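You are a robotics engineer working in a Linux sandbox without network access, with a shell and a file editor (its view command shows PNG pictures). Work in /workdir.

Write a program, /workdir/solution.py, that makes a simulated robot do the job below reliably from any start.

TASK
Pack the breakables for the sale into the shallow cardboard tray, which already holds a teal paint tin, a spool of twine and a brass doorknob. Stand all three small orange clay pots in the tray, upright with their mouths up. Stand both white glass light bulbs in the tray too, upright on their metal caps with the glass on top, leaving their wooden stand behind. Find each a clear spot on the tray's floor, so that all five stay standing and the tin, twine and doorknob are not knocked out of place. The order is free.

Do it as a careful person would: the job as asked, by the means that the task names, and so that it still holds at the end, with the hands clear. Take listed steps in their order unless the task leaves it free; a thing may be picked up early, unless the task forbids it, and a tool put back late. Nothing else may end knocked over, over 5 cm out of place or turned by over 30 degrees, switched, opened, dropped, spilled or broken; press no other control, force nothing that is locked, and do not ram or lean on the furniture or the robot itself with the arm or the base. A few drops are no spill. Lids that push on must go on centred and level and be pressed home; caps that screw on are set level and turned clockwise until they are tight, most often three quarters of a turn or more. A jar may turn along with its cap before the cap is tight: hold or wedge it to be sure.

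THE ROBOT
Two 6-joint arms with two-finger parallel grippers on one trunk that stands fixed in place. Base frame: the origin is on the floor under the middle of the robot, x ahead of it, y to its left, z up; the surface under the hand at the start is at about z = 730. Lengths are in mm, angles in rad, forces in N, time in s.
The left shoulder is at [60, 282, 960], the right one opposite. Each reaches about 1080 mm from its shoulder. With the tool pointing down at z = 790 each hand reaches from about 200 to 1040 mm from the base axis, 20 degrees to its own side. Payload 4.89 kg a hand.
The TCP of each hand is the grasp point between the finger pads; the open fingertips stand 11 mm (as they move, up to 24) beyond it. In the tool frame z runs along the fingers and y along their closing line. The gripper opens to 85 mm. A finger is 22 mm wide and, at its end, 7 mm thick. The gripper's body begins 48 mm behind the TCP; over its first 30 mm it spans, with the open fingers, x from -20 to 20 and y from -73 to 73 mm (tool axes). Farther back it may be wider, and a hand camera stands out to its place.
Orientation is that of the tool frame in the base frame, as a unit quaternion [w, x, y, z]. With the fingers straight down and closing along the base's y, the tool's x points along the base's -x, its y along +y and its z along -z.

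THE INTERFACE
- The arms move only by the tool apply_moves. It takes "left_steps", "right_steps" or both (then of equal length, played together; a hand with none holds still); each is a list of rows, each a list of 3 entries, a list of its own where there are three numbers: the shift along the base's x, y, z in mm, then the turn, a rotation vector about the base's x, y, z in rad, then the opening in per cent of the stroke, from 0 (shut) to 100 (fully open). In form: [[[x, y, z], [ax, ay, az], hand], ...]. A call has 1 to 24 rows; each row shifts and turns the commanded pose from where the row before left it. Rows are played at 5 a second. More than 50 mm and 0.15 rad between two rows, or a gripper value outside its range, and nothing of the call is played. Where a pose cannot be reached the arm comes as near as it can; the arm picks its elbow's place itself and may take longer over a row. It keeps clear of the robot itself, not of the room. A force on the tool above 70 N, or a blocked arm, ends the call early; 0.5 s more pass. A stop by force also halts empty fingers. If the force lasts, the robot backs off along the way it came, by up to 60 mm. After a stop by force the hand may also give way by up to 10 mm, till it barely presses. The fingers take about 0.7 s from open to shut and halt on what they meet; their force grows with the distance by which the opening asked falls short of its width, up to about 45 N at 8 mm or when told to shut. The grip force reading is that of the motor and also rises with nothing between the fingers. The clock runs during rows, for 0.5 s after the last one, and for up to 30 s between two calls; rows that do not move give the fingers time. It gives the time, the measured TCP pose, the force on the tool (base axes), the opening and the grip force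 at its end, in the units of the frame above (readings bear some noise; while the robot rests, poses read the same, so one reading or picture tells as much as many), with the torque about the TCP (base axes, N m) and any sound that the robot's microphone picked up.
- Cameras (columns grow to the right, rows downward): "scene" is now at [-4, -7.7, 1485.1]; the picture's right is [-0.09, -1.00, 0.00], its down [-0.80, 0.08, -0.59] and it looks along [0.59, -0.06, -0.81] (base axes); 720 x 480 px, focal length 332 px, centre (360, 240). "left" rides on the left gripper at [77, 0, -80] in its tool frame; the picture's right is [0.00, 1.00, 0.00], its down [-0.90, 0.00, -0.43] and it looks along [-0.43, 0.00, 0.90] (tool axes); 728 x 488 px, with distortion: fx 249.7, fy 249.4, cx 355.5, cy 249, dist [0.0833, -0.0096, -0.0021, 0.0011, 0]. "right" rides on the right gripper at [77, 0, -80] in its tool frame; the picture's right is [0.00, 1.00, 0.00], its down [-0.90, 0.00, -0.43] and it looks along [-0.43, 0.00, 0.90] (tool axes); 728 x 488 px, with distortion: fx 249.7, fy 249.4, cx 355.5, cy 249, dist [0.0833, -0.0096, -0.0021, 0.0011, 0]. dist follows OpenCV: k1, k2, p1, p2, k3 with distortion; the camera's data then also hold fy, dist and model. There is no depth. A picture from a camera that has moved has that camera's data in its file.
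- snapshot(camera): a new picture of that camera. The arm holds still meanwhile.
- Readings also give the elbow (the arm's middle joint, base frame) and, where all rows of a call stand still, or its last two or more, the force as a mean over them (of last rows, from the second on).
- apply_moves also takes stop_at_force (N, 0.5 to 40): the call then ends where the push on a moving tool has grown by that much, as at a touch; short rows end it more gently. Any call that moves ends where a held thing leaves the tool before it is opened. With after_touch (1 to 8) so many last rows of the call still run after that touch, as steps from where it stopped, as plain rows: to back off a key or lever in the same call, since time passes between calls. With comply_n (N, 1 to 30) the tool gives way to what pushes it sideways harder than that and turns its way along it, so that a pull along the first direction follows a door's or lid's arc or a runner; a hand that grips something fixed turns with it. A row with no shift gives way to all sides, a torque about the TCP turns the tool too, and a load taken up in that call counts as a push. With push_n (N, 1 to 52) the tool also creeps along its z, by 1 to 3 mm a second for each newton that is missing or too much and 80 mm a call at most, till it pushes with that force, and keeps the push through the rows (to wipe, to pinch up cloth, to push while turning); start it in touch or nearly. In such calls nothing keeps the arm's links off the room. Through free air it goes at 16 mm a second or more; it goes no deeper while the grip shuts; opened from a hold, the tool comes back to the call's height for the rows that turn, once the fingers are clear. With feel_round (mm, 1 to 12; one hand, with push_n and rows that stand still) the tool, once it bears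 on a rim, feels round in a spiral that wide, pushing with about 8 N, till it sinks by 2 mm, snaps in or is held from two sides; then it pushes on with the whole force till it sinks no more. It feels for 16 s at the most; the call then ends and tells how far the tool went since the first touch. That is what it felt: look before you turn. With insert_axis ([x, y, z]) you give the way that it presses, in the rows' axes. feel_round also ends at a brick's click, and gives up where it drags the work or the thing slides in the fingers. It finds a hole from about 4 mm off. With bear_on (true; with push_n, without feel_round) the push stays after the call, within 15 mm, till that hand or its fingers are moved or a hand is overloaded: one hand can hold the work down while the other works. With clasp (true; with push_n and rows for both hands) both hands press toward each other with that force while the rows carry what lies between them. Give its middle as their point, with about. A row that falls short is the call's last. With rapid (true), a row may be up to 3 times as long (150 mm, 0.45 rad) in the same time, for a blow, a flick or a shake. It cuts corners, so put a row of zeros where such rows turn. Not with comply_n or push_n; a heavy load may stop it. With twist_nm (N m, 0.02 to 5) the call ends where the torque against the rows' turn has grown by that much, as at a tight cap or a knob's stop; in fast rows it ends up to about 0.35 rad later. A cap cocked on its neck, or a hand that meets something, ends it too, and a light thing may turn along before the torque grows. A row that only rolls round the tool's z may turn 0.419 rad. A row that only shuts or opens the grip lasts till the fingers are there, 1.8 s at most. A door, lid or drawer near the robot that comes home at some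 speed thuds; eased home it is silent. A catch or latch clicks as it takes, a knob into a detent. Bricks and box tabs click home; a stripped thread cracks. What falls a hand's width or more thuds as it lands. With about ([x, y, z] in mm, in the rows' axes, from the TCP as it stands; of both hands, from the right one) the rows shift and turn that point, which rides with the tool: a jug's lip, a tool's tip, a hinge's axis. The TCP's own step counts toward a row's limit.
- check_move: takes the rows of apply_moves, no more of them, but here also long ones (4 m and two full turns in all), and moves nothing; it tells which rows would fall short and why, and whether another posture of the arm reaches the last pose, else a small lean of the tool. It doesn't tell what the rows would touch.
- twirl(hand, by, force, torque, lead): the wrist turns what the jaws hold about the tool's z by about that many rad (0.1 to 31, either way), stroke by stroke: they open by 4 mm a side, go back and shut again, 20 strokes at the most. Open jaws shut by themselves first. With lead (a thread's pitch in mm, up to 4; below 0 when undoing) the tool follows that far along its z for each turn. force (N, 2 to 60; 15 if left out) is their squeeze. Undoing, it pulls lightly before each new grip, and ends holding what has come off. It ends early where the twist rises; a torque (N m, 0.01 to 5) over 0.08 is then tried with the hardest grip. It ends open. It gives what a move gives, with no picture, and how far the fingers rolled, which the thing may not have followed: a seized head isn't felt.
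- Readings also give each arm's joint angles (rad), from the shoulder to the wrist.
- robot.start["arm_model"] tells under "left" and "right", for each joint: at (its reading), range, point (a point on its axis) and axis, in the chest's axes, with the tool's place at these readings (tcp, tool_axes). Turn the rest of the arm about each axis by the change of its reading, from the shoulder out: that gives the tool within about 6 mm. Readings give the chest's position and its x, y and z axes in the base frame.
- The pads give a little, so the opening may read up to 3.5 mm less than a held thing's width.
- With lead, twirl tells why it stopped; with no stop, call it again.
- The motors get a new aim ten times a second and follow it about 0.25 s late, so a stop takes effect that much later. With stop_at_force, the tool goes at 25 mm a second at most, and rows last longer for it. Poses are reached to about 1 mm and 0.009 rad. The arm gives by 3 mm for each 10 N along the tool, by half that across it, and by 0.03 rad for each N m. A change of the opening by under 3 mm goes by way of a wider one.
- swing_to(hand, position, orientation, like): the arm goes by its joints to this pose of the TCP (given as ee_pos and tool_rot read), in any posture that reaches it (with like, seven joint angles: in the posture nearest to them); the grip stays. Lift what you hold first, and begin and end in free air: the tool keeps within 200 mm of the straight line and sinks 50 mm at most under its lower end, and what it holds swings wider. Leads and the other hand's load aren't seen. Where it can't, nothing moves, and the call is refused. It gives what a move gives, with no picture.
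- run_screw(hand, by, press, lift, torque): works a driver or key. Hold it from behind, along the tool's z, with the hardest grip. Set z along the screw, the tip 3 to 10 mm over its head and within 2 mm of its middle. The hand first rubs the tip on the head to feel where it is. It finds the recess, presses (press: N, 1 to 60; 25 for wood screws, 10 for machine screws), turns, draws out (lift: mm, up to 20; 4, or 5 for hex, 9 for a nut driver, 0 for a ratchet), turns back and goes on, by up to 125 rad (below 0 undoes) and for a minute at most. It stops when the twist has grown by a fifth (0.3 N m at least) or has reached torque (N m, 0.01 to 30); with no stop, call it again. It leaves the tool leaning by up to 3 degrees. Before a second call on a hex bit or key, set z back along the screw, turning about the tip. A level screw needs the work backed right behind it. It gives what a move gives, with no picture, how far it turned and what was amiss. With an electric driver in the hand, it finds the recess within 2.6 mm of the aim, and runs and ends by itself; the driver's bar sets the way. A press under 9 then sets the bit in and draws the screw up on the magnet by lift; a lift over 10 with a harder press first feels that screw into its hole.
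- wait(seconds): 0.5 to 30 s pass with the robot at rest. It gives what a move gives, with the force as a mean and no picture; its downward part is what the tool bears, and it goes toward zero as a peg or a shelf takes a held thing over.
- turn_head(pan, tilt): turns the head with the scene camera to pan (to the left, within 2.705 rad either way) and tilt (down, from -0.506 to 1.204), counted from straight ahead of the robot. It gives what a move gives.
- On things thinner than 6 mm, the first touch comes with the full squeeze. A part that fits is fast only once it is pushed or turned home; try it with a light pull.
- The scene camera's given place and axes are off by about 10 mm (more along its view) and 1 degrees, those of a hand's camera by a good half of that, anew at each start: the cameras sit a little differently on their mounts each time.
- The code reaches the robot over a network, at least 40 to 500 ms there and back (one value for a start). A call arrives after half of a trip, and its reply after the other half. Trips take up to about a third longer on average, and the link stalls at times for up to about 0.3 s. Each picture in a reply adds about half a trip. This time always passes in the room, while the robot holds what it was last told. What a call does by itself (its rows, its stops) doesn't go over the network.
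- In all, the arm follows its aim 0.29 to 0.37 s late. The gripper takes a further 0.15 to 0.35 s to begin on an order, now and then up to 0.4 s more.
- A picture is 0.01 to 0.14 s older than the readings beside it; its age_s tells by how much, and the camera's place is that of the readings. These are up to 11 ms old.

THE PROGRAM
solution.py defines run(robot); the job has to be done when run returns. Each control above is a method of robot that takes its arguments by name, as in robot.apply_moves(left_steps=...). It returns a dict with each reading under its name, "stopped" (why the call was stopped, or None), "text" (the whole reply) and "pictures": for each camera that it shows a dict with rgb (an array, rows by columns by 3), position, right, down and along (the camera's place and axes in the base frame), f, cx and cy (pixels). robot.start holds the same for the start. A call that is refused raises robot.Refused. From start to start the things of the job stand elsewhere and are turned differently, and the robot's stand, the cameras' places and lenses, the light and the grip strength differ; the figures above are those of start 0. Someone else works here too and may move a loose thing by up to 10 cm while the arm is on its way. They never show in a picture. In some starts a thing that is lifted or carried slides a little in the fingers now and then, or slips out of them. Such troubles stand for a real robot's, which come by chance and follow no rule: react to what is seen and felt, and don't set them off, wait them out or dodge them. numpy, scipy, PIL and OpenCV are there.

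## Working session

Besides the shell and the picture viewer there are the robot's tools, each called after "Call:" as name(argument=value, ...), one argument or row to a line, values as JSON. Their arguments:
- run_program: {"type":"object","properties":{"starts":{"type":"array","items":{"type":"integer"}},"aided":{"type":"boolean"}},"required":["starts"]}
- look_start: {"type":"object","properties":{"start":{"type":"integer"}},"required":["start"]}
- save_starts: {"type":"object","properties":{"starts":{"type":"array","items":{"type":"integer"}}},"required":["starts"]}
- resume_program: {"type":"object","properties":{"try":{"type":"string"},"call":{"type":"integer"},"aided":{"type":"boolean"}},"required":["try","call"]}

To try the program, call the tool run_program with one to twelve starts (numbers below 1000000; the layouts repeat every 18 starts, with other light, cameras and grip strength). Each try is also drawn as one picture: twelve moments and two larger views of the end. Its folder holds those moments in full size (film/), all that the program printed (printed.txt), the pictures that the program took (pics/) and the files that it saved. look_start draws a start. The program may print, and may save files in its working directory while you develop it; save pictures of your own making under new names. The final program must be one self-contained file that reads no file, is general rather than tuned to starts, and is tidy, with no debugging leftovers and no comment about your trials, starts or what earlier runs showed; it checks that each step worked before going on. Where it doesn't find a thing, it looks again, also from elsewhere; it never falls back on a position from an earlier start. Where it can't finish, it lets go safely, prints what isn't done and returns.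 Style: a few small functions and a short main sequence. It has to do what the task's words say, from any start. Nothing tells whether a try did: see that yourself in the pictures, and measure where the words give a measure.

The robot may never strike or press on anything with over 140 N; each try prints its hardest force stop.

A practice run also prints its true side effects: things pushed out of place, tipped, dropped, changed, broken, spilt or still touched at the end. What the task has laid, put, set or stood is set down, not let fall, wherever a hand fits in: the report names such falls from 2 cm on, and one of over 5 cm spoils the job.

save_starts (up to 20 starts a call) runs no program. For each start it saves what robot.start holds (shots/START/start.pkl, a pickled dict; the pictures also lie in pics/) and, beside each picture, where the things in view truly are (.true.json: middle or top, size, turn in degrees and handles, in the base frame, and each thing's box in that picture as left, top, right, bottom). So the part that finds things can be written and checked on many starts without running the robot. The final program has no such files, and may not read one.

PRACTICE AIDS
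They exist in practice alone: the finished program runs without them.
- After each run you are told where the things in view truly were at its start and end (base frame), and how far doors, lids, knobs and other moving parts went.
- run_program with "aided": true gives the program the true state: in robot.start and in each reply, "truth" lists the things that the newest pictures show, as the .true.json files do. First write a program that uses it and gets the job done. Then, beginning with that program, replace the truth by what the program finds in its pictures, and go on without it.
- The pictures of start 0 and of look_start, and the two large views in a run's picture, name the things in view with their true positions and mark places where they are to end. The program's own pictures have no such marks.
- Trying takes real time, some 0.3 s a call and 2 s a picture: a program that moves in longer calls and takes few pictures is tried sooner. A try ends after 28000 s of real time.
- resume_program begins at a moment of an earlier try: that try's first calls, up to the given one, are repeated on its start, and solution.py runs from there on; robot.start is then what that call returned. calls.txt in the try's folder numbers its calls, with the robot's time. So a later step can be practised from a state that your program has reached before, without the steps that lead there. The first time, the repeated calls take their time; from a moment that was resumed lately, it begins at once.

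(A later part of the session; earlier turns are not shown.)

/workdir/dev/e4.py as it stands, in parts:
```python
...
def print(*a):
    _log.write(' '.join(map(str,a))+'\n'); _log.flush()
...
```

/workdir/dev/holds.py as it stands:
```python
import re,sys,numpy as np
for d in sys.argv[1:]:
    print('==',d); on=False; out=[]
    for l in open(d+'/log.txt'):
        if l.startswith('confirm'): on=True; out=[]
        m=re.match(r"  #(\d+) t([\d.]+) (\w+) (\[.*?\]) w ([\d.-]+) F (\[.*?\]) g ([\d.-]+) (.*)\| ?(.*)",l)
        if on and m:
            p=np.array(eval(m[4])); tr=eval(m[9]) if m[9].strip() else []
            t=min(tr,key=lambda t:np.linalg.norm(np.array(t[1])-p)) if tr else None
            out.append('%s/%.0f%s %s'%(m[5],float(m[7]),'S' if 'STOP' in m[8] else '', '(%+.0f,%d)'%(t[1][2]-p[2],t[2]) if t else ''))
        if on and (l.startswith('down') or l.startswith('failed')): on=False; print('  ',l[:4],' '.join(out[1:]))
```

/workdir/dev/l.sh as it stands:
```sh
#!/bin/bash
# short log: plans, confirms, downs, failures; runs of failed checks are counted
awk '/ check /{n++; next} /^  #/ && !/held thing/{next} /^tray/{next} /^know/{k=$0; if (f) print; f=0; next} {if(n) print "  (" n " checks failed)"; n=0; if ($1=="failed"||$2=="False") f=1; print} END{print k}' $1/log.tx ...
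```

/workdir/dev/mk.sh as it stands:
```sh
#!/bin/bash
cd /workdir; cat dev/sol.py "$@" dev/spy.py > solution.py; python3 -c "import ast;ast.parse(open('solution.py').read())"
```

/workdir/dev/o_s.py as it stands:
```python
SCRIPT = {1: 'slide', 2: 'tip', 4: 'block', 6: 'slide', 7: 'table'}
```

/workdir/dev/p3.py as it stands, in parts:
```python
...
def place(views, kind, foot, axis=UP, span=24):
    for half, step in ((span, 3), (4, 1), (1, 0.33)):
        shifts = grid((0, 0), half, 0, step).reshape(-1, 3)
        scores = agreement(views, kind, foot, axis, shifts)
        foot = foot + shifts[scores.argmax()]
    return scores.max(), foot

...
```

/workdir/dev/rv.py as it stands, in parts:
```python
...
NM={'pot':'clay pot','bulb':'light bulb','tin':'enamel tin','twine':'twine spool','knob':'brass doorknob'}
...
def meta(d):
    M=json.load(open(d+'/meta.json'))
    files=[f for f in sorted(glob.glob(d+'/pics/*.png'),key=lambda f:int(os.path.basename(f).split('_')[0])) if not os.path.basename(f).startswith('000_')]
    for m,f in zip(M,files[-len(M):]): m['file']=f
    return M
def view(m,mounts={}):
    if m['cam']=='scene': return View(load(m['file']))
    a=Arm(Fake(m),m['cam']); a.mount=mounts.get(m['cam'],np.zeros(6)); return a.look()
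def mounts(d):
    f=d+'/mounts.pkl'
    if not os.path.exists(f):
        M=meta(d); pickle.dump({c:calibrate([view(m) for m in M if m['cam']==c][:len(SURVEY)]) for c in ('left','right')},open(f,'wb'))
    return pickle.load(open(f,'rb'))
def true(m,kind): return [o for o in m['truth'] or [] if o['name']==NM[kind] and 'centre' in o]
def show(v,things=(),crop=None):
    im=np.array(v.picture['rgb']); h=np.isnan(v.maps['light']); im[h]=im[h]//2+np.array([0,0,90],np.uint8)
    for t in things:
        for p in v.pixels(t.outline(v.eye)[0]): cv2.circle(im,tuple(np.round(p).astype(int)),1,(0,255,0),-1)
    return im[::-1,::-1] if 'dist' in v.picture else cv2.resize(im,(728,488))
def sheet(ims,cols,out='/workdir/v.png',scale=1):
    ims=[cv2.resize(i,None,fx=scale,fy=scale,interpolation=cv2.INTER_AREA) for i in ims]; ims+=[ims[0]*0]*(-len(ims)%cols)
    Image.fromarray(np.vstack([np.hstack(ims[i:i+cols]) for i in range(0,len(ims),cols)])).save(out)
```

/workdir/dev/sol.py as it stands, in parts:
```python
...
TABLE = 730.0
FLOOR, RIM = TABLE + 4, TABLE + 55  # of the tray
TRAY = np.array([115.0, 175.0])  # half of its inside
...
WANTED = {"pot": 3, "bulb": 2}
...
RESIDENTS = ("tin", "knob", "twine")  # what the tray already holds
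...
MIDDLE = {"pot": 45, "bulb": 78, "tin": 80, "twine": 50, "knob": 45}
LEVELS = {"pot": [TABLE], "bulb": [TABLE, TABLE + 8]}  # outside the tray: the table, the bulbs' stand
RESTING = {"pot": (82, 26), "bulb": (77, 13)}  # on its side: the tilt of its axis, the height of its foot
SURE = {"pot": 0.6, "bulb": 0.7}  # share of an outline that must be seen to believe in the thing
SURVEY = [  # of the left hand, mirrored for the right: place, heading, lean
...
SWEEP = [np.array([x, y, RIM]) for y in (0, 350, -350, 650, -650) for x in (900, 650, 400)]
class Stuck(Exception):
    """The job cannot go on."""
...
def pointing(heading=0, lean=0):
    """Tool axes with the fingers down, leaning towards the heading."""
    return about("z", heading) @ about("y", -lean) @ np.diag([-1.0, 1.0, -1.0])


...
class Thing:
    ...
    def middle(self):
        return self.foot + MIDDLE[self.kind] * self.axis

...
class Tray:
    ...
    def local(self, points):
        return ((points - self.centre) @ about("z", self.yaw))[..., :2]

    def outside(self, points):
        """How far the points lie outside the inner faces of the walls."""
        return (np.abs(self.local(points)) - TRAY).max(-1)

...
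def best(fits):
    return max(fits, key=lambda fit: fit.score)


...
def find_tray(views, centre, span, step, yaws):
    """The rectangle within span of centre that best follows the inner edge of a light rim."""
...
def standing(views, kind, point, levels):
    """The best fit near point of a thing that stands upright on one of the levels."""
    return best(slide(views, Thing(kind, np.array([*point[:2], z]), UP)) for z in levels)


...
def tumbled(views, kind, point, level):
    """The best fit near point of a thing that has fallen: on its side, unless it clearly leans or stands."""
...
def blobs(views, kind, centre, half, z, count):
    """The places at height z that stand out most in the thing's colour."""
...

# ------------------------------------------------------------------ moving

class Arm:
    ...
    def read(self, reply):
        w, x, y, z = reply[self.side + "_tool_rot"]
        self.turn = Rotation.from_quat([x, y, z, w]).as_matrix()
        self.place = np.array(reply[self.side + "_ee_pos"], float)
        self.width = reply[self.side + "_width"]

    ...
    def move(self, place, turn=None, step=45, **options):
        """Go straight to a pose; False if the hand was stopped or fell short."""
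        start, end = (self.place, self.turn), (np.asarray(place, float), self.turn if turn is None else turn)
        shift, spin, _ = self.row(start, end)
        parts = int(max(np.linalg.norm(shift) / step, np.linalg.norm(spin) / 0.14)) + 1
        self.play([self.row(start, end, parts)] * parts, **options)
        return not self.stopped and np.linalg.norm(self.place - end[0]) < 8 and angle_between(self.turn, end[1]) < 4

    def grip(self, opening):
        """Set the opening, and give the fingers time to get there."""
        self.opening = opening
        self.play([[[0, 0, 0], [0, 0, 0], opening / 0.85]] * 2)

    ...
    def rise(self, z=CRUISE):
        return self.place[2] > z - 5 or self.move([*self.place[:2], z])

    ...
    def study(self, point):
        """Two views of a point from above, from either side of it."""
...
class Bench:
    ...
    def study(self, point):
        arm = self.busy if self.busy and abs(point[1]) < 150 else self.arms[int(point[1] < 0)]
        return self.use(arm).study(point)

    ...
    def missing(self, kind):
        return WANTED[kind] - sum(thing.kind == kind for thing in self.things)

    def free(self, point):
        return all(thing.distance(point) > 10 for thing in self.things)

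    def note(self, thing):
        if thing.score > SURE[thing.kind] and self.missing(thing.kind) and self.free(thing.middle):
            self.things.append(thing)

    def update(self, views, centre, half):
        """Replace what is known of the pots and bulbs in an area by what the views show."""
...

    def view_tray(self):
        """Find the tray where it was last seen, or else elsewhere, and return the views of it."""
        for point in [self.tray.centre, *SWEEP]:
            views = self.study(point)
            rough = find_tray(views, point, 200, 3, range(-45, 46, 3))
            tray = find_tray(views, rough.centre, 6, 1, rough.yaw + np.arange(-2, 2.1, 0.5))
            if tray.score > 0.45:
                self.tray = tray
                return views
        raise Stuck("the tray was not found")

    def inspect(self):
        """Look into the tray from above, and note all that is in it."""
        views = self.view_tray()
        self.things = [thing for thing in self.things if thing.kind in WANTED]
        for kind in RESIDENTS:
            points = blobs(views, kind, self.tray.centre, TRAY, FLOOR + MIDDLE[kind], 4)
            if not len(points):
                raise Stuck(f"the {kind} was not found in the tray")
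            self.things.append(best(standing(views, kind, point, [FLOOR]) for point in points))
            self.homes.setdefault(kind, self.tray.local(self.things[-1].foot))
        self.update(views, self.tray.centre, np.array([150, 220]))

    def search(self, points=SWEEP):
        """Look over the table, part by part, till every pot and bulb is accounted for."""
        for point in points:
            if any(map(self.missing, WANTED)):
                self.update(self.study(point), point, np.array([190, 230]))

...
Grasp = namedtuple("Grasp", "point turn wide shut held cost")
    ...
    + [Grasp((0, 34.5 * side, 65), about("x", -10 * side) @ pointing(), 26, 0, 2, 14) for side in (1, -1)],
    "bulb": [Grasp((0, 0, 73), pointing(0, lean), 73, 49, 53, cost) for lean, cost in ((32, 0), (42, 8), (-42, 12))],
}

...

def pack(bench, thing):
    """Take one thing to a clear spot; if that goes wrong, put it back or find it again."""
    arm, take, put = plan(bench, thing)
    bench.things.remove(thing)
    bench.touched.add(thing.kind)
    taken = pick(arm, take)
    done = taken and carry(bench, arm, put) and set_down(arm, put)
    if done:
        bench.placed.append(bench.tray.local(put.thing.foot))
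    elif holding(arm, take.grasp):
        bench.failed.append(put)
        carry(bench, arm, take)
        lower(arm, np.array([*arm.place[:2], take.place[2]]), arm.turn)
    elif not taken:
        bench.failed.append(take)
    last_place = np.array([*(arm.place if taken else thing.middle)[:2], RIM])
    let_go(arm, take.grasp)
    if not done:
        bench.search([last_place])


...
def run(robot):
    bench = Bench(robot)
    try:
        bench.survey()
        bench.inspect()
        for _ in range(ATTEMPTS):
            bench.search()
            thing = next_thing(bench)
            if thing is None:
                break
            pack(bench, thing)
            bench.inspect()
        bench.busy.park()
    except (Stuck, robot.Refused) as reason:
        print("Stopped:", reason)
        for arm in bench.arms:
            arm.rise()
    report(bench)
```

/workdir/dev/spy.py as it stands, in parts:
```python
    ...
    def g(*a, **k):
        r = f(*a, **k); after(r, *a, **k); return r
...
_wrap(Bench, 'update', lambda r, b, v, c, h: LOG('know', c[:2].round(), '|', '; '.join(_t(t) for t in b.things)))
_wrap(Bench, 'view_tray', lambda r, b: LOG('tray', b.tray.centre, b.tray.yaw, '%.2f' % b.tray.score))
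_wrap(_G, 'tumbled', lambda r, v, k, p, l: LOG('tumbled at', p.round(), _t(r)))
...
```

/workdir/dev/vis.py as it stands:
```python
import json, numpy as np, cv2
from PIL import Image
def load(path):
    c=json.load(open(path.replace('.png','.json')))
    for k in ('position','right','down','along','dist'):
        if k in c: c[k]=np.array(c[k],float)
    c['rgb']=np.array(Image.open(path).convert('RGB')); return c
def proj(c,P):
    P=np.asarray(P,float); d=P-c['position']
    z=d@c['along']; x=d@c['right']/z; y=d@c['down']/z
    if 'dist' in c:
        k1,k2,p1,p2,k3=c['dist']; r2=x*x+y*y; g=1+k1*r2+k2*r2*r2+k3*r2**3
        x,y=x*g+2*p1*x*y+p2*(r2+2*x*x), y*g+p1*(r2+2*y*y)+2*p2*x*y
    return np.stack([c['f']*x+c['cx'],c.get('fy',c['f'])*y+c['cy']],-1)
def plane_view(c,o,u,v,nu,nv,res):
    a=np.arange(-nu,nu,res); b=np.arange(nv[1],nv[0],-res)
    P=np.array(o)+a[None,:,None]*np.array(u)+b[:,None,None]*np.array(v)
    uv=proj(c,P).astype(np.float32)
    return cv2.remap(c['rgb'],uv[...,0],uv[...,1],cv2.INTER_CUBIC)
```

View /workdir/v.png

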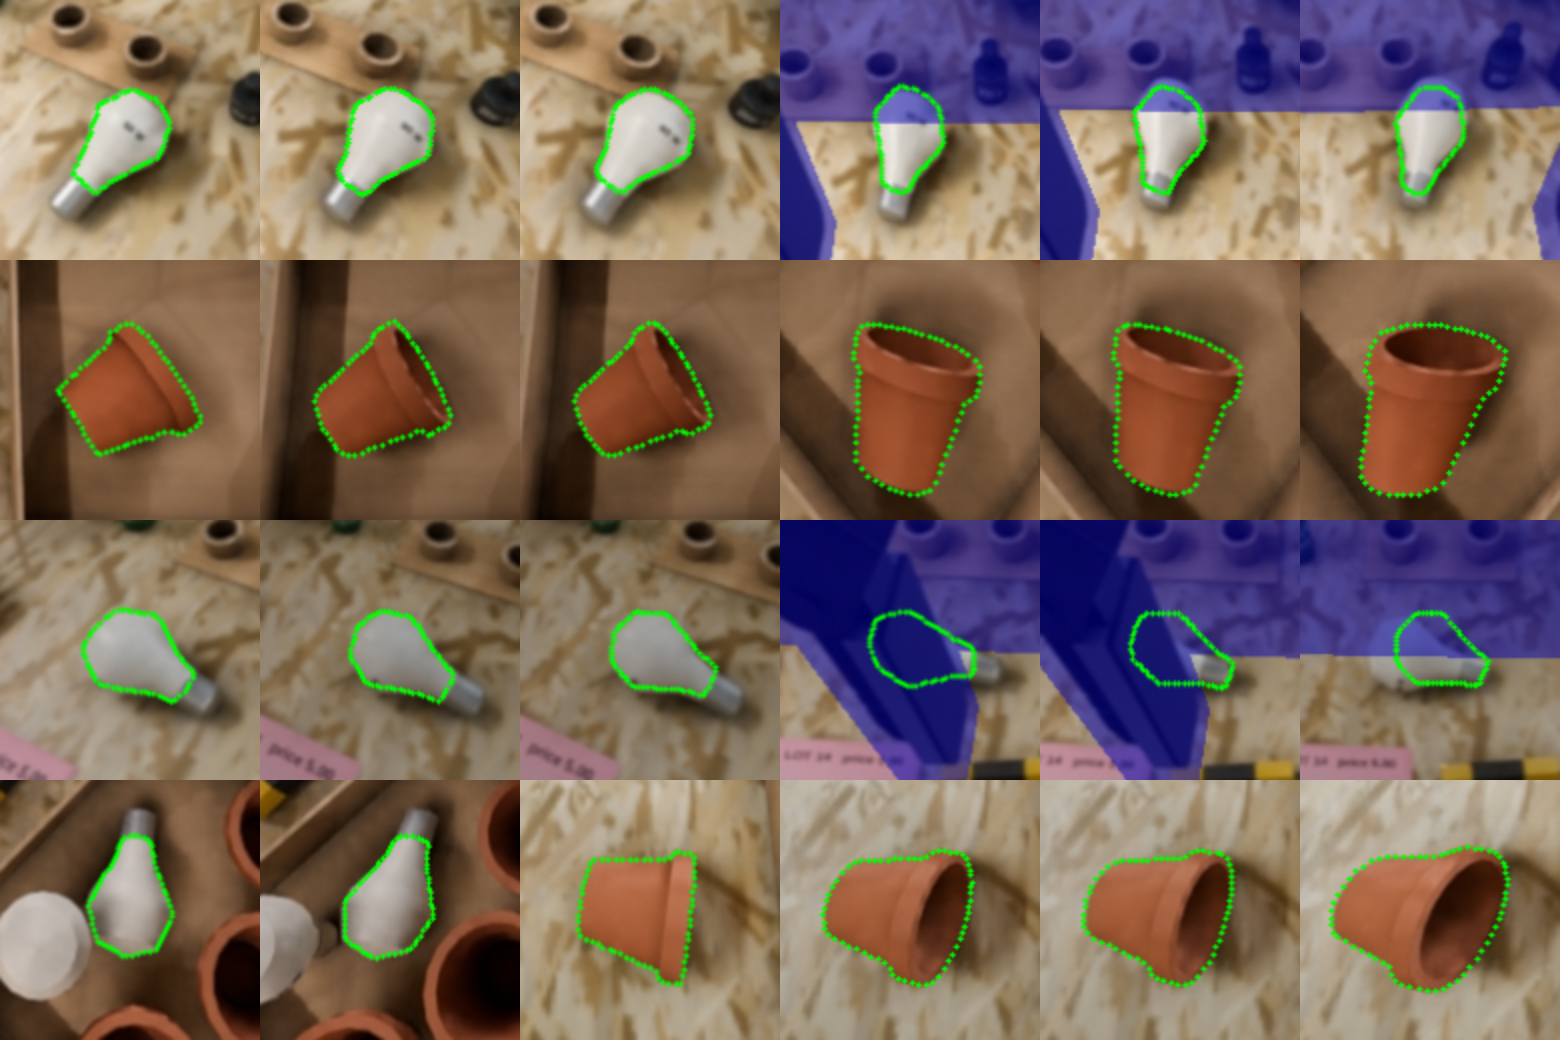

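```bash
cd /workdir; cat > dev/t_margin.py <<'E'
from rv import *
for d in sys.argv[1:]:
    M=meta(d); mo=mounts(d); R={k:[] for k in NM}; TS=[]
    for a,b in zip(M[7:],M[8:]):
        c=a['cam']; tr=[o for o in b['truth'] or [] if 'tray' in o['name'] and 'centre' in o]
        if c!=b['cam'] or b['n']-a['n']>4 or not tr: continue
        pa,pb=(np.array(m['read'][c+'_ee_pos']) for m in (a,b)); tc=np.array([*tr[0]['centre'][:2],RIM])
        if pa[2]<1000 or abs(np.linalg.norm(pa-pb)-160)>8 or np.linalg.norm((pa+pb)[:2]/2-tc[:2]-[62,0])>25: continue
        V=[view(a,mo),view(b,mo)]
        rough=find_tray(V,tc,200,3,range(-45,46,3)); t=find_tray(V,rough.centre,6,1,rough.yaw+np.arange(-2,2.1,0.5)); TS.append((t.score,np.linalg.norm(t.centre-tc)))
        for k in NM:
            T=[np.array(o['centre']) for o in true(b,k)]; z=FLOOR+MIDDLE[k]
            P=blobs(V,k,tc,TRAY if k in RESIDENTS else np.array([150,220]),z,4 if k in RESIDENTS else 12)
            F=[standing(V,k,p,[FLOOR] if t.outside(p)<0 else LEVELS.get(k,[FLOOR])) for p in P]
            good=[max([(f.score,np.linalg.norm((f.foot-x)[:2])) for f in F if np.linalg.norm((f.foot-x)[:2])<12],default=(0,99)) for x in T if t.outside(x)<0]
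            bad=max([f.score for f in F if all(np.linalg.norm((f.foot-x)[:2])>=12 for x in T)],default=0)
            R[k].append((min([g[0] for g in good],default=1),bad,max([g[1] for g in good],default=0)))
    print(d[-11:],len(TS),'tray %.2f e%.0f'%(min(s for s,_ in TS),max(e for _,e in TS)),*['| %s %.2f/%.2f e%.0f'%(k,np.min(v,0)[0],np.max(v,0)[1],np.max(v,0)[2]) for k,v in R.items()],flush=True)
E
cd dev; time python3 t_margin.py ../runs/011_* ../runs/013_*
```

```text
011_start21 7 tray 0.67 e3 | pot 0.74/0.10 e2 | bulb 1.00/0.53 e2 | tin 0.76/0.15 e2 | twine 0.48/0.26 e4 | knob 0.64/0.00 e2
011_start22 7 tray 0.65 e1 | pot 0.80/0.05 e2 | bulb 0.98/0.59 e1 | tin 0.79/0.17 e2 | twine 0.41/0.23 e3 | knob 0.60/0.00 e1
011_start23 6 tray 0.68 e2 | pot 0.72/0.00 e2 | bulb 1.00/0.51 e2 | tin 0.75/0.15 e3 | twine 0.48/0.23 e5 | knob 0.48/0.00 e5
011_start24 6 tray 0.69 e4 | pot 0.73/0.07 e2 | bulb 0.99/0.53 e2 | tin 0.75/0.16 e2 | twine 0.49/0.23 e4 | knob 0.55/0.00 e4
011_start25 2 tray 0.71 e3 | pot 0.92/0.12 e2 | bulb 1.00/0.53 e0 | tin 0.76/0.08 e3 | twine 0.44/0.23 e4 | knob 0.76/0.00 e2
011_start26 6 tray 0.73 e2 | pot 0.78/0.05 e1 | bulb 1.00/0.53 e1 | tin 0.75/0.14 e1 | twine 0.42/0.22 e1 | knob 0.57/0.00 e2
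011_start27 5 tray 0.68 e1 | pot 0.66/0.13 e3 | bulb 1.00/0.55 e2 | tin 0.73/0.14 e2 | twine 0.51/0.20 e3 | knob 0.68/0.00 e2
011_start28 6 tray 0.75 e3 | pot 0.79/0.05 e3 | bulb 1.00/0.52 e3 | tin 0.73/0.16 e3 | twine 0.47/0.21 e4 | knob 0.63/0.00 e3
011_start29 7 tray 0.65 e4 | pot 0.86/0.06 e3 | bulb 0.99/0.54 e2 | tin 0.72/0.15 e2 | twine 0.47/0.22 e3 | knob 0.47/0.00 e4
011_start30 2 tray 0.68 e3 | pot 0.92/0.00 e3 | bulb 1.00/0.49 e0 | tin 0.77/0.07 e2 | twine 0.43/0.21 e4 | knob 0.71/0.00 e4
011_start31 8 tray 0.66 e2 | pot 0.82/0.00 e1 | bulb 1.00/0.51 e2 | tin 0.75/0.14 e2 | twine 0.45/0.24 e4 | knob 0.56/0.00 e2
011_start32 7 tray 0.69 e2 | pot 0.74/0.10 e1 | bulb 1.00/0.53 e1 | tin 0.74/0.12 e2 | twine 0.43/0.22 e5 | knob 0.56/0.00 e2
013_start25 6 tray 0.69 e2 | pot 0.80/0.12 e1 | bulb 1.00/0.55 e2 | tin 0.74/0.15 e2 | twine 0.45/0.23 e4 | knob 0.70/0.00 e1
013_start30 7 tray 0.66 e3 | pot 0.78/0.05 e3 | bulb 0.99/0.51 e2 | tin 0.77/0.13 e2 | twine 0.40/0.23 e6 | knob 0.67/0.09 e4
real	1m3.817s
user	1m3.556s
sys	0m3.879s
```

```bash
cd /workdir; python3 - <<'E'
s=open('dev/sol.py').read()
a=s.index('    def view_tray(self):'); b=s.index('    def search(self')
s=s[:a]+'''    def inspect(self):
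        """Look into the tray from where it was last seen, or else from elsewhere, and note all that is in it."""
        for point in [self.tray.centre, *SWEEP]:
            views = self.study(point)
            rough = find_tray(views, point, 200, 3, range(-45, 46, 3))
            tray = find_tray(views, rough.centre, 6, 1, rough.yaw + np.arange(-2, 2.1, 0.5))
            residents = [find_resident(views, tray, kind) for kind in RESIDENTS]
            if tray.score > 0.45 and all(thing.score > 0.2 for thing in residents):
                break
        else:
            raise Stuck("the tray with its tin, knob and twine was not found")
        self.tray, self.things = tray, residents + [thing for thing in self.things if thing.kind in WANTED]
        self.homes = self.homes or {thing.kind: tray.local(thing.foot) for thing in residents}
        self.update(views, tray.centre, np.array([150, 220]))

'''+s[b:]
s=s.replace('''# ------------------------------------------------------------------ moving''','''def find_resident(views, tray, kind):
    points = [tray.centre, *blobs(views, kind, tray.centre, TRAY, FLOOR + MIDDLE[kind], 4)]
    return best(standing(views, kind, point, [FLOOR]) for point in points)


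# ------------------------------------------------------------------ moving''')
s=s.replace('SURE = {"pot": 0.6,','SURE = {"pot": 0.55,')
s=s.replace('''    "bulb": [Grasp((0, 0, 73), pointing(0, lean), 73, 49, 53, cost) for lean, cost in ((32, 0), (42, 8), (-42, 12))],''',
'''    "bulb": [Grasp((0, 0, 73), pointing(0, lean), 73, 49, 53, cost)
             for lean, cost in ((32, 0), (42, 8), (-42, 12), (-62, 16))],''')
s=s.replace('''        for arm in bench.arms:
            arm.rise()
''','''        for arm in bench.arms:
            stand_down(arm)
''')
s=s.replace('''def pack(bench, thing):''','''def stand_down(arm):
    """Set down whatever the hand may hold, and lift the hand clear."""
    if arm.width > arm.opening + 3:
        arm.move([*arm.place[:2], TABLE + 30], step=3, stop_at_force=2)
        arm.grip(min(arm.width + 14, 85))
    arm.rise()


def pack(bench, thing):''')
open('dev/sol.py','w').write(s)
s=open('dev/spy.py').read()
s=s.replace("'view_tray'","'inspect'")
open('dev/spy.py','w').write(s)
E
sed -i 's/END{print k}/END{if(n) print "  (" n " checks failed)"; print k}/' dev/l.sh
cat > dev/t_fp.py <<'E'
from rv import *
for d in sys.argv[1:]:
    M=meta(d); mo=mounts(d)
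    for name,i,c,half in (('tray',7,None,np.array([150,220])),('far',9,np.array([900,0,RIM]),np.array([190,230])),('left',1,np.array([650,500,RIM]),np.array([250,250])),('right',4,np.array([650,-500,RIM]),np.array([250,250]))):
        V=[view(m,mo) for m in M[i:i+2]]; b=M[i+1]
        if c is None: c=np.array([o for o in b['truth'] if 'tray' in o['name'] and 'centre' in o][0]['centre'])
        out=[]
        for k in WANTED:
            T=[np.array(o['centre']) for m in M[:11] for o in true(m,k)]
            F=[tumbled(V,k,p,TABLE) for p in blobs(V,k,c,half,TABLE+MIDDLE[k],6) if all(np.linalg.norm((p-x)[:2])>60 for x in T)]
            F=[f for f in F if all(np.linalg.norm((f.middle-x)[:2])>50 for x in T)]
            if F: f=best(F); out.append('%s %.2f %s t%.0f'%(k,f.score,f.middle.round(),np.degrees(np.arccos(f.axis[2]))))
        print(d[-11:],name,out,flush=True)
E
cd dev; time python3 t_fp.py ../runs/011_start2[1247] ../runs/011_start3[12]
```

```text
011_start21 tray ['bulb 0.60 [609.  84. 823.] t51']
011_start21 far ['bulb 0.55 [ 982. -180.  783.] t64']
011_start21 left ['pot 0.17 [903. 312. 762.] t82', 'bulb 0.49 [592. 641. 761.] t77']
011_start21 right ['pot 0.32 [ 831. -279.  783.] t35', 'bulb 0.52 [ 486. -338.  761.] t77']
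011_start22 tray ['bulb 0.67 [610.  28. 820.] t53']
011_start22 far ['pot 0.12 [865. 250. 762.] t82', 'bulb 0.58 [ 986. -233.  778.] t65']
011_start22 left ['pot 0.10 [872. 236. 762.] t82', 'bulb 0.52 [381. 385. 761.] t77']
011_start22 right ['pot 0.12 [ 607. -353.  762.] t82', 'bulb 0.48 [ 614. -276.  797.] t58']
011_start24 tray ['bulb 0.64 [657.  26. 822.] t49']
011_start24 far ['pot 0.20 [936. 262. 762.] t82', 'bulb 0.68 [1033. -230.  783.] t69']
011_start24 left ['pot 0.12 [925. 234. 762.] t82', 'bulb 0.56 [612. 258. 760.] t51']
011_start24 right ['pot 0.13 [ 746. -366.  817.] t77', 'bulb 0.58 [ 573. -628.  802.] t102']
011_start27 tray ['pot 0.03 [600. 102. 762.] t82', 'bulb 0.65 [602.  84. 826.] t23']
011_start27 far ['pot 0.04 [1096.   31.  762.] t82', 'bulb 0.52 [1030.   40.  803.] t90']
011_start27 left ['pot 0.16 [863. 283. 762.] t82', 'bulb 0.47 [582. 234. 821.] t81']
011_start27 right ['pot 0.37 [ 709. -429.  762.] t82', 'bulb 0.57 [ 758. -389.  761.] t77']
011_start31 tray ['bulb 0.59 [557.  77. 834.] t17']
011_start31 far ['pot 0.05 [1055.   33.  762.] t82', 'bulb 0.80 [1038.    5.  777.] t98']
011_start31 left ['pot 0.12 [827. 281. 762.] t82', 'bulb 0.48 [537. 313. 761.] t77']
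011_start31 right ['pot 0.18 [ 763. -278.  762.] t82', 'bulb 0.46 [ 436. -339.  761.] t77']
011_start32 tray ['bulb 0.64 [655. 128. 829.] t19']
011_start32 far ['pot 0.21 [ 855. -240.  798.] t84', 'bulb 0.58 [1093.   90.  803.] t71']
011_start32 left ['pot 0.13 [929. 331. 762.] t82', 'bulb 0.56 [734. 573. 804.] t34']
011_start32 right ['pot 0.24 [ 681. -422.  788.] t73', 'bulb 0.56 [ 531. -293.  761.] t77']
real	2m40.457s
user	2m47.608s
sys	0m31.050s
```

```bash
cd /workdir; python3 - <<'E'
s=open('dev/sol.py').read()
old='''        if thing.score > SURE[thing.kind] and self.missing(thing.kind) and self.free(thing.middle):
'''
assert old in s
s=s.replace(old,'''        sure = thing.score > SURE[thing.kind] + (0 if thing.upright else 0.13)
        if sure and self.missing(thing.kind) and self.free(thing.middle):
''')
open('dev/sol.py','w').write(s)
E
echo "SCRIPT = {4: 'table', 6: 'fall'}" > dev/o_s.py; dev/mk.sh dev/o_mis.py dev/o_s.py
```

```text
(no output)
```

Call:
run_program(
  starts=[24,27,28],
  aided=true,
)

```text
start 24: the program ran to its end; ended at 2573 s after 1417 calls; force stops 0; side effects: light bulb tipped; light bulb tipped; light bulb was dropped, not set down; light bulb was let fall 15 cm into its place; picture: runs/015_start24/film.png
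truly, at the start (base frame, mm): clay pot middle [580.0, -553.0, 765.0], turned -42.0 degrees; cob tray top [525.0, -100.0, 734.0], turned -90.0 degrees; clay pot middle [508.0, 155.0, 765.0], turned 36.0 degrees; clay pot middle [658.0, 472.0, 765.0], turned 173.0 degrees; light bulb middle [950.0, 20.0, 788.0], turned -90.0 degrees; light bulb middle [950.0, -60.0, 788.0], turned -90.0 degrees; enamel tin middle [593.0, -225.0, 783.0], turned 180.0 degrees; twine spool middle [450.0, -235.0, 764.0], turned 180.0 degrees; brass doorknob middle [517.0, -240.0, 764.0], turned 180.0 degrees; left screw middle [770.0, 335.0, 806.0], slid to 0.0 (shut 0.0, open 24.0); right screw middle [770.0, 225.0, 806.0], slid to 0.0 (shut 0.0, open 24.0); screw block middle [770.0, 280.0, 760.0], turned -90.0 degrees; cob tray middle [525.0, -100.0, 757.0], turned -90.0 degrees; sale ticket middle [700.0, 70.0, 731.0], turned -92.0 degrees; chair leg middle [675.0, -440.0, 750.0], turned -90.0 degrees; dead battery box middle [810.0, 490.0, 767.0], turned -90.0 degrees
truly, at the end (base frame, mm): clay pot middle [515.0, -164.0, 769.0], turned -3.0 degrees; cob tray top [526.0, -103.0, 734.0], turned -91.0 degrees; clay pot middle [493.0, 16.0, 769.0], turned 16.0 degrees; clay pot middle [467.0, -78.0, 769.0], turned 112.0 degrees; light bulb middle [601.0, 10.0, 758.0], turned 3.0 degrees; light bulb middle [537.0, -66.0, 757.0], turned -146.0 degrees; enamel tin middle [593.0, -229.0, 783.0], turned 179.0 degrees; twine spool middle [450.0, -238.0, 764.0], turned 179.0 degrees; brass doorknob middle [517.0, -244.0, 764.0], turned 179.0 degrees; chair leg middle [675.0, -440.0, 750.0], turned -90.0 degrees; sold stamp middle [690.0, 570.0, 769.0], turned -100.0 degrees; cash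 box key middle [724.0, 660.0, 838.0], turned 180.0 degrees; cash box lock middle [724.0, 660.0, 820.0], turned to 0.0 degrees (shut 0.0, open 90.0); chair rail middle [760.0, -441.0, 742.0], turned 176.0 degrees; earth strap middle [720.0, -650.0, 737.0], turned -95.0 degrees; dead battery box middle [810.0, 490.0, 767.0], turned -90.0 degrees
truly, parts that move: left screw slides from 0 (shut) to 24 (open) mm: 0 at the start, 0 to 0 on the way, 0 at the end; right screw slides from 0 (shut) to 24 (open) mm: 0 at the start, 0 to 0 on the way, 0 at the end; cash box lock turns from 0 (shut) to 90 (open) degrees: 0 at the start, 0 to 0 on the way, 0 at the end; spring scale pan slides from 0 (shut) to 24 (open) mm: 0.1 at the start, 0.1 to 0.1 on the way, 0.1 at the end; cell tester probe slides from 0 (shut) to 22 (open) mm: -0 at the start, -0 to -0 on the way, -0 at the end; bulb tester test key slides from 0 (shut) to 4 (open) mm: -0 at the start, -0 to -0 on the way, -0 at the end; driver trigger slides from 0 (shut) to 4 (open) mm: -0 at the start, -0 to -0 on the way, -0 at the end; glue gun switch turns from 0 (shut) to 50 (open) degrees: -0 at the start, -0 to -0 on the way, -0 at the end
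Done: 3 of 3 pots seen standing in the tray.
Not done: 0 of 2 bulbs seen standing in the tray.
cpu 1116

start 27: the program ran to its end; ended at 445 s after 239 calls; force stops 0; side effects: light bulb was dropped, not set down; light bulb was let fall 15 cm into its place; picture: runs/015_start27/film.png
truly, at the start (base frame, mm): clay pot middle [525.0, -343.0, 765.0], turned -48.0 degrees; cob tray top [475.0, -50.0, 734.0], turned -90.0 degrees; clay pot middle [391.0, 291.0, 765.0], turned 147.0 degrees; clay pot middle [534.0, 373.0, 765.0], turned -49.0 degrees; light bulb middle [900.0, 70.0, 788.0], turned -90.0 degrees; light bulb middle [900.0, -10.0, 788.0], turned -90.0 degrees; enamel tin middle [543.0, -175.0, 783.0], turned 180.0 degrees; twine spool middle [400.0, -185.0, 764.0], turned 180.0 degrees; brass doorknob middle [467.0, -190.0, 764.0], turned 180.0 degrees; right screw middle [720.0, 275.0, 806.0], slid to 0.0 (shut 0.0, open 24.0); left screw middle [720.0, 385.0, 806.0], slid to 0.0 (shut 0.0, open 24.0); screw block middle [720.0, 330.0, 760.0], turned -90.0 degrees; sale ticket middle [650.0, 120.0, 731.0], turned -92.0 degrees; chair leg middle [625.0, -390.0, 750.0], turned -90.0 degrees; torch battery middle [894.0, 300.0, 760.0], turned -84.0 degrees; cob tray middle [475.0, -50.0, 757.0], turned -90.0 degrees
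truly, at the end (base frame, mm): clay pot middle [467.0, -111.0, 769.0], turned -74.0 degrees; cob tray top [475.0, -50.0, 734.0], turned -90.0 degrees; clay pot middle [436.0, 71.0, 769.0], turned 105.0 degrees; clay pot middle [415.0, -27.0, 769.0], turned -110.0 degrees; light bulb middle [532.0, 65.0, 784.0], turned -147.0 degrees; light bulb middle [531.0, -26.0, 784.0], turned -73.0 degrees; enamel tin middle [543.0, -175.0, 783.0], turned 180.0 degrees; twine spool middle [400.0, -185.0, 764.0], turned 180.0 degrees; brass doorknob middle [467.0, -190.0, 764.0], turned -180.0 degrees; chair leg middle [625.0, -390.0, 750.0], turned -90.0 degrees; left screw middle [720.0, 385.0, 806.0], slid to 0.0 (shut 0.0, open 24.0); sold stamp middle [640.0, 620.0, 769.0], turned -100.0 degrees; cash box lock middle [674.0, 710.0, 820.0], turned to 0.0 degrees (shut 0.0, open 90.0); earth strap middle [670.0, -600.0, 737.0], turned -95.0 degrees; chair rail middle [710.0, -391.0, 742.0], turned 176.0 degrees; right screw middle [720.0, 275.0, 806.0], slid to 0.0 (shut 0.0, open 24.0)
truly, parts that move: right screw slides from 0 (shut) to 24 (open) mm: 0 at the start, 0 to 0 on the way, 0 at the end; left screw slides from 0 (shut) to 24 (open) mm: 0 at the start, 0 to 0 on the way, 0 at the end; cash box lock turns from 0 (shut) to 90 (open) degrees: 0 at the start, 0 to 0 on the way, 0 at the end; spring scale pan slides from 0 (shut) to 24 (open) mm: 0.1 at the start, 0.1 to 0.1 on the way, 0.1 at the end; cell tester probe slides from 0 (shut) to 22 (open) mm: -0 at the start, -0 to -0 on the way, -0 at the end; bulb tester test key slides from 0 (shut) to 4 (open) mm: -0 at the start, -0 to -0 on the way, -0 at the end
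Done: 3 of 3 pots seen standing in the tray.
Done: 2 of 2 bulbs seen standing in the tray.
cpu 23

start 28: the program ran to its end; ended at 553 s after 334 calls; force stops 0; side effects: none; picture: runs/015_start28/film.png
truly, at the start (base frame, mm): clay pot middle [412.0, -548.0, 765.0], turned -149.0 degrees; cob tray top [525.0, -100.0, 734.0], turned -90.0 degrees; clay pot middle [403.0, 348.0, 765.0], turned -173.0 degrees; clay pot middle [575.0, 150.0, 765.0], turned 98.0 degrees; light bulb middle [950.0, 20.0, 788.0], turned -90.0 degrees; light bulb middle [950.0, -60.0, 788.0], turned -90.0 degrees; enamel tin middle [593.0, -225.0, 783.0], turned 180.0 degrees; twine spool middle [450.0, -235.0, 764.0], turned 180.0 degrees; brass doorknob middle [517.0, -240.0, 764.0], turned 180.0 degrees; chair leg middle [675.0, -440.0, 750.0], turned -90.0 degrees; right screw middle [770.0, 225.0, 806.0], slid to 0.0 (shut 0.0, open 24.0); chair rail middle [760.0, -441.0, 742.0], turned 176.0 degrees; sale ticket middle [700.0, 70.0, 731.0], turned -92.0 degrees; cob tray middle [525.0, -100.0, 757.0], turned -90.0 degrees; long screwdriver middle [709.0, -111.0, 742.0], turned -85.0 degrees; screw block middle [770.0, 280.0, 760.0], turned -90.0 degrees
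truly, at the end (base frame, mm): clay pot middle [513.0, -161.0, 769.0], turned -28.0 degrees; cob tray top [524.0, -99.0, 734.0], turned -90.0 degrees; clay pot middle [466.0, -74.0, 769.0], turned 172.0 degrees; clay pot middle [487.0, 23.0, 769.0], turned 69.0 degrees; light bulb middle [585.0, 5.0, 784.0], turned -91.0 degrees; light bulb middle [581.0, -85.0, 784.0], turned -80.0 degrees; enamel tin middle [592.0, -223.0, 783.0], turned -180.0 degrees; twine spool middle [450.0, -234.0, 764.0], turned -180.0 degrees; brass doorknob middle [517.0, -239.0, 764.0], turned -180.0 degrees; chair leg middle [675.0, -440.0, 750.0], turned -90.0 degrees; sold stamp middle [690.0, 570.0, 769.0], turned -100.0 degrees; chair rail middle [760.0, -441.0, 742.0], turned 176.0 degrees; earth strap middle [720.0, -650.0, 737.0], turned -95.0 degrees; dead battery box middle [810.0, 490.0, 767.0], turned -90.0 degrees; cash box handle middle [746.0, 750.0, 822.0], turned to -0.0 degrees (shut 0.0, open 90.0); screw block middle [770.0, 280.0, 760.0], turned -90.0 degrees
truly, parts that move: right screw slides from 0 (shut) to 24 (open) mm: 0 at the start, 0 to 0 on the way, 0 at the end; left screw slides from 0 (shut) to 24 (open) mm: 0 at the start, 0 to 0 on the way, 0 at the end; cash box lock turns from 0 (shut) to 90 (open) degrees: 0 at the start, 0 to 0 on the way, 0 at the end; spring scale pan slides from 0 (shut) to 24 (open) mm: 0.1 at the start, 0.1 to 0.1 on the way, 0.1 at the end; cell tester probe slides from 0 (shut) to 22 (open) mm: -0 at the start, -0 to -0 on the way, -0 at the end; bulb tester test key slides from 0 (shut) to 4 (open) mm: -0 at the start, -0 to -0 on the way, -0 at the end; cash box handle turns from 0 (shut) to 90 (open) degrees: -0 at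 the start, -0 to -0 on the way, -0 at the end
Done: 3 of 3 pots seen standing in the tray.
Done: 2 of 2 bulbs seen standing in the tray.
cpu 34
```

```bash
cd /workdir; for s in 24 27 28; do echo == $s; dev/l.sh runs/015_start$s 330 | sed 's/tin 0.*twine [^;]*;//; s/pot 0[^;]*;//g' | awk '/^stage 4/{on=1} on' | awk '!/^tumbled/ || $0 ~ /bulb (0\.[7-9]|1\.)/' | head -30 | cut -c1-190; done;  python3 dev/holds.py runs/015_start{24,27,28} | grep -v '7[3-9]\.[0-9]/[1-9]' | cut -c1-200 | head -24
```

```text
== 24
stage 4 table
confirm 0.77 [0 2 0]
failed carry [807.9 13.1 951.2] 49.0
tumbled at [796 -51 808] bulb 0.95 [812 2 743] tilt 77 [ 0.13 -0.97 0.22]
know [808 13] |     bulb 0.97 [950 -60 738]; bulb 0.95 [812 2 743] tilt 77 [ 0.13 -0.97 0.22]
 (8 checks failed)
plan right bulb (0, 0, 73) gc 0 [821 -68 759] zyx [-68 43 17] c5.6 -> [589 4 807] zyx [ 40 -32 0] c-9.7
stage 5 None
confirm 0.93 [-1.5 0.5 0 ]
down True [ 1.65 -0.04 3.9 ] 58.5
plan right bulb (0, 0, 73) gc 0 [950 -60 811] zyx [ 20 -32 -0] c-9.9 -> [585 -90 807] zyx [ 20 -32 -0] c-9.4
stage 6 fall
confirm 0.78 [ 0.5 -1.5 0 ]
failed carry [583.5 -88.3 945 ] 48.8
tumbled at [592 -0 812] bulb 0.98 [588 -34 747] tilt 77 [0.21 0.95 0.22]
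tumbled at [536 -56 808] bulb 0.87 [ 568 -107 747] tilt 77 [-0.56 0.79 0.22]
know [584 -88] |     bulb 0.98 [588 -34 747] tilt 77 [0.21 0.95 0.22]; bulb 0.87 [ 568 -107 747] tilt 77 [-0.56 0.79 0.22]
tumbled at [605 40 765] bulb 0.96 [593 -35 747] tilt 77 [0.15 0.96 0.22]
tumbled at [524 -45 765] bulb 0.78 [ 568 -107 747] tilt 77 [-0.56 0.8 0.22]
tumbled at [530 -58 808] bulb 0.77 [ 567 -108 747] tilt 77 [-0.55 0.8 0.22]
tumbled at [594 18 808] bulb 0.96 [594 -35 747] tilt 77 [0.13 0.97 0.22]
tumbled at [605 40 765] bulb 0.98 [588 -35 747] tilt 77 [0.22 0.95 0.22]
tumbled at [538 -48 808] bulb 0.88 [ 565 -108 747] tilt 77 [-0.54 0.81 0.22]
tumbled at [588 28 808] bulb 0.97 [588 -36 747] tilt 77 [0.22 0.95 0.22]
tumbled at [944 746 808] bulb 0.81 [973 842 743] tilt 77 [ 0.27 -0.94 0.22]
plan right bulb (0, 0, 73) gc 0 [604 34 763] zyx [ 57 42 -23] c8.3 -> [588 2 807] zyx [ 40 -32 0] c-9.7
stage 7 None
confirm 0.74 [-0.5 -1 0 ]
failed pick [603.7 79.2 805.5] 73.3
tumbled at [537 -49 808] bulb 0.84 [ 571 -109 747] tilt 77 [-0.59 0.78 0.22]
== 27
stage 4 table
confirm 0.96 [0.5 0 0 ]
failed carry [488.5 213.2 880.7] 62.3
know [488 213] |  bulb 0.98 [898 69 738]; bulb 0.91 [899 -9 738];   pot 0.92 [436 73 734]
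plan left pot (0, 0, 58) gc 0.0 [488 214 788] zyx [-20 30 -0] c-9.9 -> [415 -26 792] zyx [-40 30 -0] c-3.3
stage 5 None
confirm 0.96 [0.5 0 0 ]
down True [-0.17 -1.01 -0.6 ] 74.2
plan left bulb (0, 0, 73) gc 0 [898 69 811] zyx [-40 -32 0] c-8.7 -> [536 63 807] zyx [-30 -32 -0] c-9.7
stage 6 fall
confirm 0.72 [1.5 2.5 0 ]
failed carry [537.1 65.2 951.6] 49.4
tumbled at [521 5 808] bulb 0.97 [540 65 747] tilt 77 [-0.3 -0.93 0.22]
know [537 65] |  bulb 0.91 [899 -9 738];    bulb 0.97 [540 65 747] tilt 77 [-0.3 -0.93 0.22]
tumbled at [517 -8 765] bulb 0.97 [541 64 747] tilt 77 [-0.32 -0.92 0.22]
 (6 checks failed)
plan left bulb (0, 0, 73) gc 16 [518 -3 763] zyx [ 66 -14 11] c5.9 -> [535 60 807] zyx [ 0 62 0] c-3.6
stage 7 None
confirm 0.96 [1 0.5 0 ]
down True [-0.73 0.95 0 ] 58.4
plan right bulb (0, 0, 73) gc 0 [899 -9 811] zyx [ 20 -32 -0] c-9.7 -> [530 -28 807] zyx [ 40 -32 0] c-9.8
stage 8 None
confirm 0.75 [-1 -2 0]
down True [-0.03 0.9 0.7 ] 58.8
know [474 -49] |     bulb 1.00 [532 65 734]; bulb 1.00 [530 -27 734]
== 28
stage 4 table
confirm 0.96 [-0.5 1 0 ]
failed carry [428.5 179.6 884 ] 62.2
know [428 180] |  bulb 0.95 [949 17 738]; bulb 0.84 [949 -63 738];   pot 0.92 [469 156 756] tilt 82 [ 0.92 -0.36 0.14]
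plan left pot (0, 0, 58) gc 0.0 [523 135 764] zyx [-33 51 -14] c3.0 -> [466 -77 792] zyx [-50 -30 -0] c-4.4
stage 5 None
confirm 0.95 [-0.5 1 0 ]
failed pick [558.7 125.3 792.3] 85.3
know [511 139] |  bulb 0.95 [949 17 738]; bulb 0.84 [949 -63 738];   pot 0.94 [469 155 756] tilt 82 [ 0.93 -0.35 0.14]
plan left pot (0, 0, 58) gc 3.5999999999999996 [522 135 764] zyx [-28 33 -11] c5.8 -> [465 -78 792] zyx [-10 -48 0] c-3.8
stage 6 fall
confirm 0.96 [0.5 0.5 0 ]
failed pick [533.5 132.6 782 ] 85.3
know [510 140] |  bulb 0.95 [949 17 738]; bulb 0.84 [949 -63 738];   pot 0.94 [468 156 756] tilt 82 [ 0.93 -0.35 0.14]
 (1 checks failed)
plan left pot (0, 34.5, 65) gc 14 [538 164 777] zyx [49 68 58] c6.8 -> [496 -60 799] zyx [-60 0 -10] c-7.7
stage 7 None
confirm 0.88 [0 1 0]
failed pick [587.6 154.6 787.9] 25.9
know [510 140] |  bulb 0.95 [949 17 738]; bulb 0.84 [949 -63 738];   pot 0.94 [468 155 756] tilt 82 [ 0.93 -0.35 0.14]
 (2 checks failed)
plan left pot (0, -34.5, 65) gc 14 [517 113 791] zyx [-104 40 -70] c7.1 -> [ 448 -108 799] zyx [-30 0 10] c-7.5
stage 8 None
failed pick [569.6 87.2 816.6] 25.9
know [510 140] |  bulb 0.95 [949 17 738]; bulb 0.84 [949 -63 738];   pot 0.94 [469 156 756] tilt 82 [ 0.93 -0.35 0.14]
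plan left pot (0, 0, 58) gc 0.0 [522 135 764] zyx [ 6 47 31] c13.0 -> [466 -77 792] zyx [-50 -30 -0] c-4.4
stage 9 None
confirm 0.95 [0.5 1 0 ]
failed pick [562.6 110 798.6] 85.4
know [510 140] |  bulb 0.95 [949 17 738]; bulb 0.84 [949 -63 738];   pot 0.93 [469 156 756] tilt 82 [ 0.92 -0.36 0.14]
== runs/015_start24
   fail 73.2/0 (-23,0) 59.1/36 (-22,0) 59.1/36 (-23,0) 59.1/36 (-23,0) 59.1/36 (-23,0) 84.7/0 (-197,77) 49.0/0 (-197,77)
   down 58.5/35 (-6,77) 58.5/36 (-6,77) 58.5/36 (-6,77) 58.5/36 (-26,2) 58.5/36 (-26,2) 58.5/36S (-26,2)
   fail 73.1/0 (-23,0) 59.1/36 (-22,1) 59.1/36 (-22,1) 59.1/36 (-22,1) 59.1/36 (-23,1) 84.7/0 (-188,77) 48.8/0 (-188,77)
   fail 73.3/0S (-48,77)
   fail 
   fail 
   fail 
   fail 73.1/0S (-52,77)
   fail 73.2/0S (-42,77)
   fail 
   fail 
   fail 73.1/0S (-50,77)
   fail 73.2/0S (-52,77)
== runs/015_start27
   fail 
   fail 73.1/0 (-22,0) 59.2/17 (-21,1) 59.2/17 (-21,1) 59.2/17 (-22,1) 59.2/16 (-21,1) 84.9/0 (-194,77) 49.4/0 (-194,77)
   down 58.4/20 (-6,77) 58.4/21 (-6,77) 58.4/20 (-7,77) 58.4/21 (-22,3) 58.4/20 (-22,3) 58.4/21S (-22,3)
   down 73.4/0 (-23,0) 59.6/17 (-24,0) 59.6/17 (-23,0) 59.6/18 (-23,0) 59.6/17 (-23,0) 59.6/16 (-23,0) 59.6/18 (-24,0) 58.8/17S (-24,0)
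== runs/015_start28
   fail 
   fail 85.3/0S (-31,82)
   fail 
   fail 25.9/0S (-27,82)
```

```bash
cd /workdir; awk '/^stage 5/{on=1} on && (/STOP/||/^plan/||/^down/||/^confirm/)' runs/015_start28/log.txt | sed 's/STOP.*|/STOP/; s/, (.bulb.*//' | cut -c1-230 | head -24; cat > dev/t_show.py <<'E'
from rv import *
d=sys.argv[1]; M=meta(d); mo=mounts(d); ns=[int(a) for a in sys.argv[2:]]
sheet([show(view(m,mo)) for m in M if m['n'] in ns],3,scale=0.7)
E
awk '/^stage 5/{on=1} on && /snap/{p=$1} on && /^confirm/{print p}' runs/015_start28/log.txt | tr -d '#' | head -6 | xargs python3 dev/t_show.py runs/015_start28
```

```text
confirm 0.95 [-0.5  1.   0. ]
  #142 t235.0 left [558.7, 125.3, 792.3] w 85.3 F [-0.4, 1.0, 0.5] g 0.2 STOP [(' pot', [514.0, -163.0, 769.0], 0), (' pot', [502.0, 144.0, 761.0], 82), (' pot', [489.0, 21.0, 769.0], 0)
plan left pot (0, 0, 58) gc 3.5999999999999996 [522. 135. 764.] zyx [-28.  33. -11.] c5.8 -> [465. -78. 792.] zyx [-10. -48.   0.] c-3.8
confirm 0.96 [0.5 0.5 0. ]
  #166 t272.1 left [533.5, 132.6, 782.0] w 85.3 F [-0.3, -0.5, 0.3] g 0.0 STOP [(' pot', [514.0, -163.0, 769.0], 0), (' pot', [502.0, 144.0, 761.0], 82), (' pot', [489.0, 21.0, 769.0], 0)
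plan left pot (0, 34.5, 65) gc 14 [538. 164. 777.] zyx [49. 68. 58.] c6.8 -> [496. -60. 799.] zyx [-60.   0. -10.] c-7.7
confirm 0.88 [0. 1. 0.]
  #192 t310.8 left [587.6, 154.6, 787.9] w 25.9 F [0.6, -0.1, 0.3] g 0.0 STOP [(' pot', [514.0, -163.0, 769.0], 0), (' pot', [502.0, 144.0, 761.0], 82), (' pot', [489.0, 21.0, 769.0], 0)
plan left pot (0, -34.5, 65) gc 14 [517. 113. 791.] zyx [-104.   40.  -70.] c7.1 -> [ 448. -108.  799.] zyx [-30.   0.  10.] c-7.5
  #216 t346.3 left [569.6, 87.2, 816.6] w 25.9 F [0.5, -0.1, 0.9] g 0.5 STOP [(' pot', [514.0, -163.0, 769.0], 0), (' pot', [502.0, 144.0, 761.0], 82), (' pot', [489.0, 21.0, 769.0], 0)
plan left pot (0, 0, 58) gc 0.0 [522. 135. 764.] zyx [ 6. 47. 31.] c13.0 -> [466. -77. 792.] zyx [-50. -30.  -0.] c-4.4
confirm 0.95 [0.5 1.  0. ]
  #242 t385.6 left [562.6, 110.0, 798.6] w 85.4 F [0.5, 0.1, 0.2] g 0.0 STOP [(' pot', [513.0, -161.0, 769.0], 0), (' pot', [502.0, 144.0, 761.0], 82), (' pot', [487.0, 23.0, 769.0], 0)
plan left pot (0, 0, 58) gc 0.0 [522. 135. 764.] zyx [-46.  48. -29.] c17.9 -> [466. -75. 792.] zyx [-50. -30.  -0.] c-4.5
confirm 0.94 [0.5 0.5 0. ]
  #273 t438.7 left [465.9, -74.5, 793.1] w 79.3 F [0.2, -1.1, -0.8] g 26.3 STOP [(' pot', [513.0, -161.0, 769.0], 0), (' pot', [465.0, -74.0, 769.0], 0), (' pot', [487.0, 23.0, 769.0], 0)
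down True [0.08 0.43 1.1 ] 79.3
plan left bulb (0, 0, 73) gc 0 [949.  17. 811.] zyx [-40. -32.   0.] c-8.8 -> [585.   4. 807.] zyx [-40. -32.   0.] c-9.7
confirm 0.67 [3.  1.5 0. ]
  #298 t483.5 left [585.6, 4.1, 807.9] w 59.3 F [-0.2, 0.3, 1.2] g 21.3 STOP [(' pot', [513.0, -161.0, 769.0], 0), (' pot', [466.0, -74.0, 769.0], 0), (' pot', [487.0, 23.0, 769.0], 0)
down True [ 0.82 -0.24  0.9 ] 59.3
plan right bulb (0, 0, 73) gc 0 [949. -63. 811.] zyx [ 20. -32.  -0.] c-9.9 -> [582. -86. 807.] zyx [ 30. -32.   0.] c-9.5
confirm 0.77 [0.5 0.  0. ]
  #324 t534.9 right [581.2, -86.7, 807.3] w 59.3 F [-0.2, 0.1, 0.4] g 21.3 STOP [(' pot', [513.0, -161.0, 769.0], 0), (' pot', [466.0, -74.0, 769.0], 0), (' pot', [487.0, 23.0, 769.0], 0)
```

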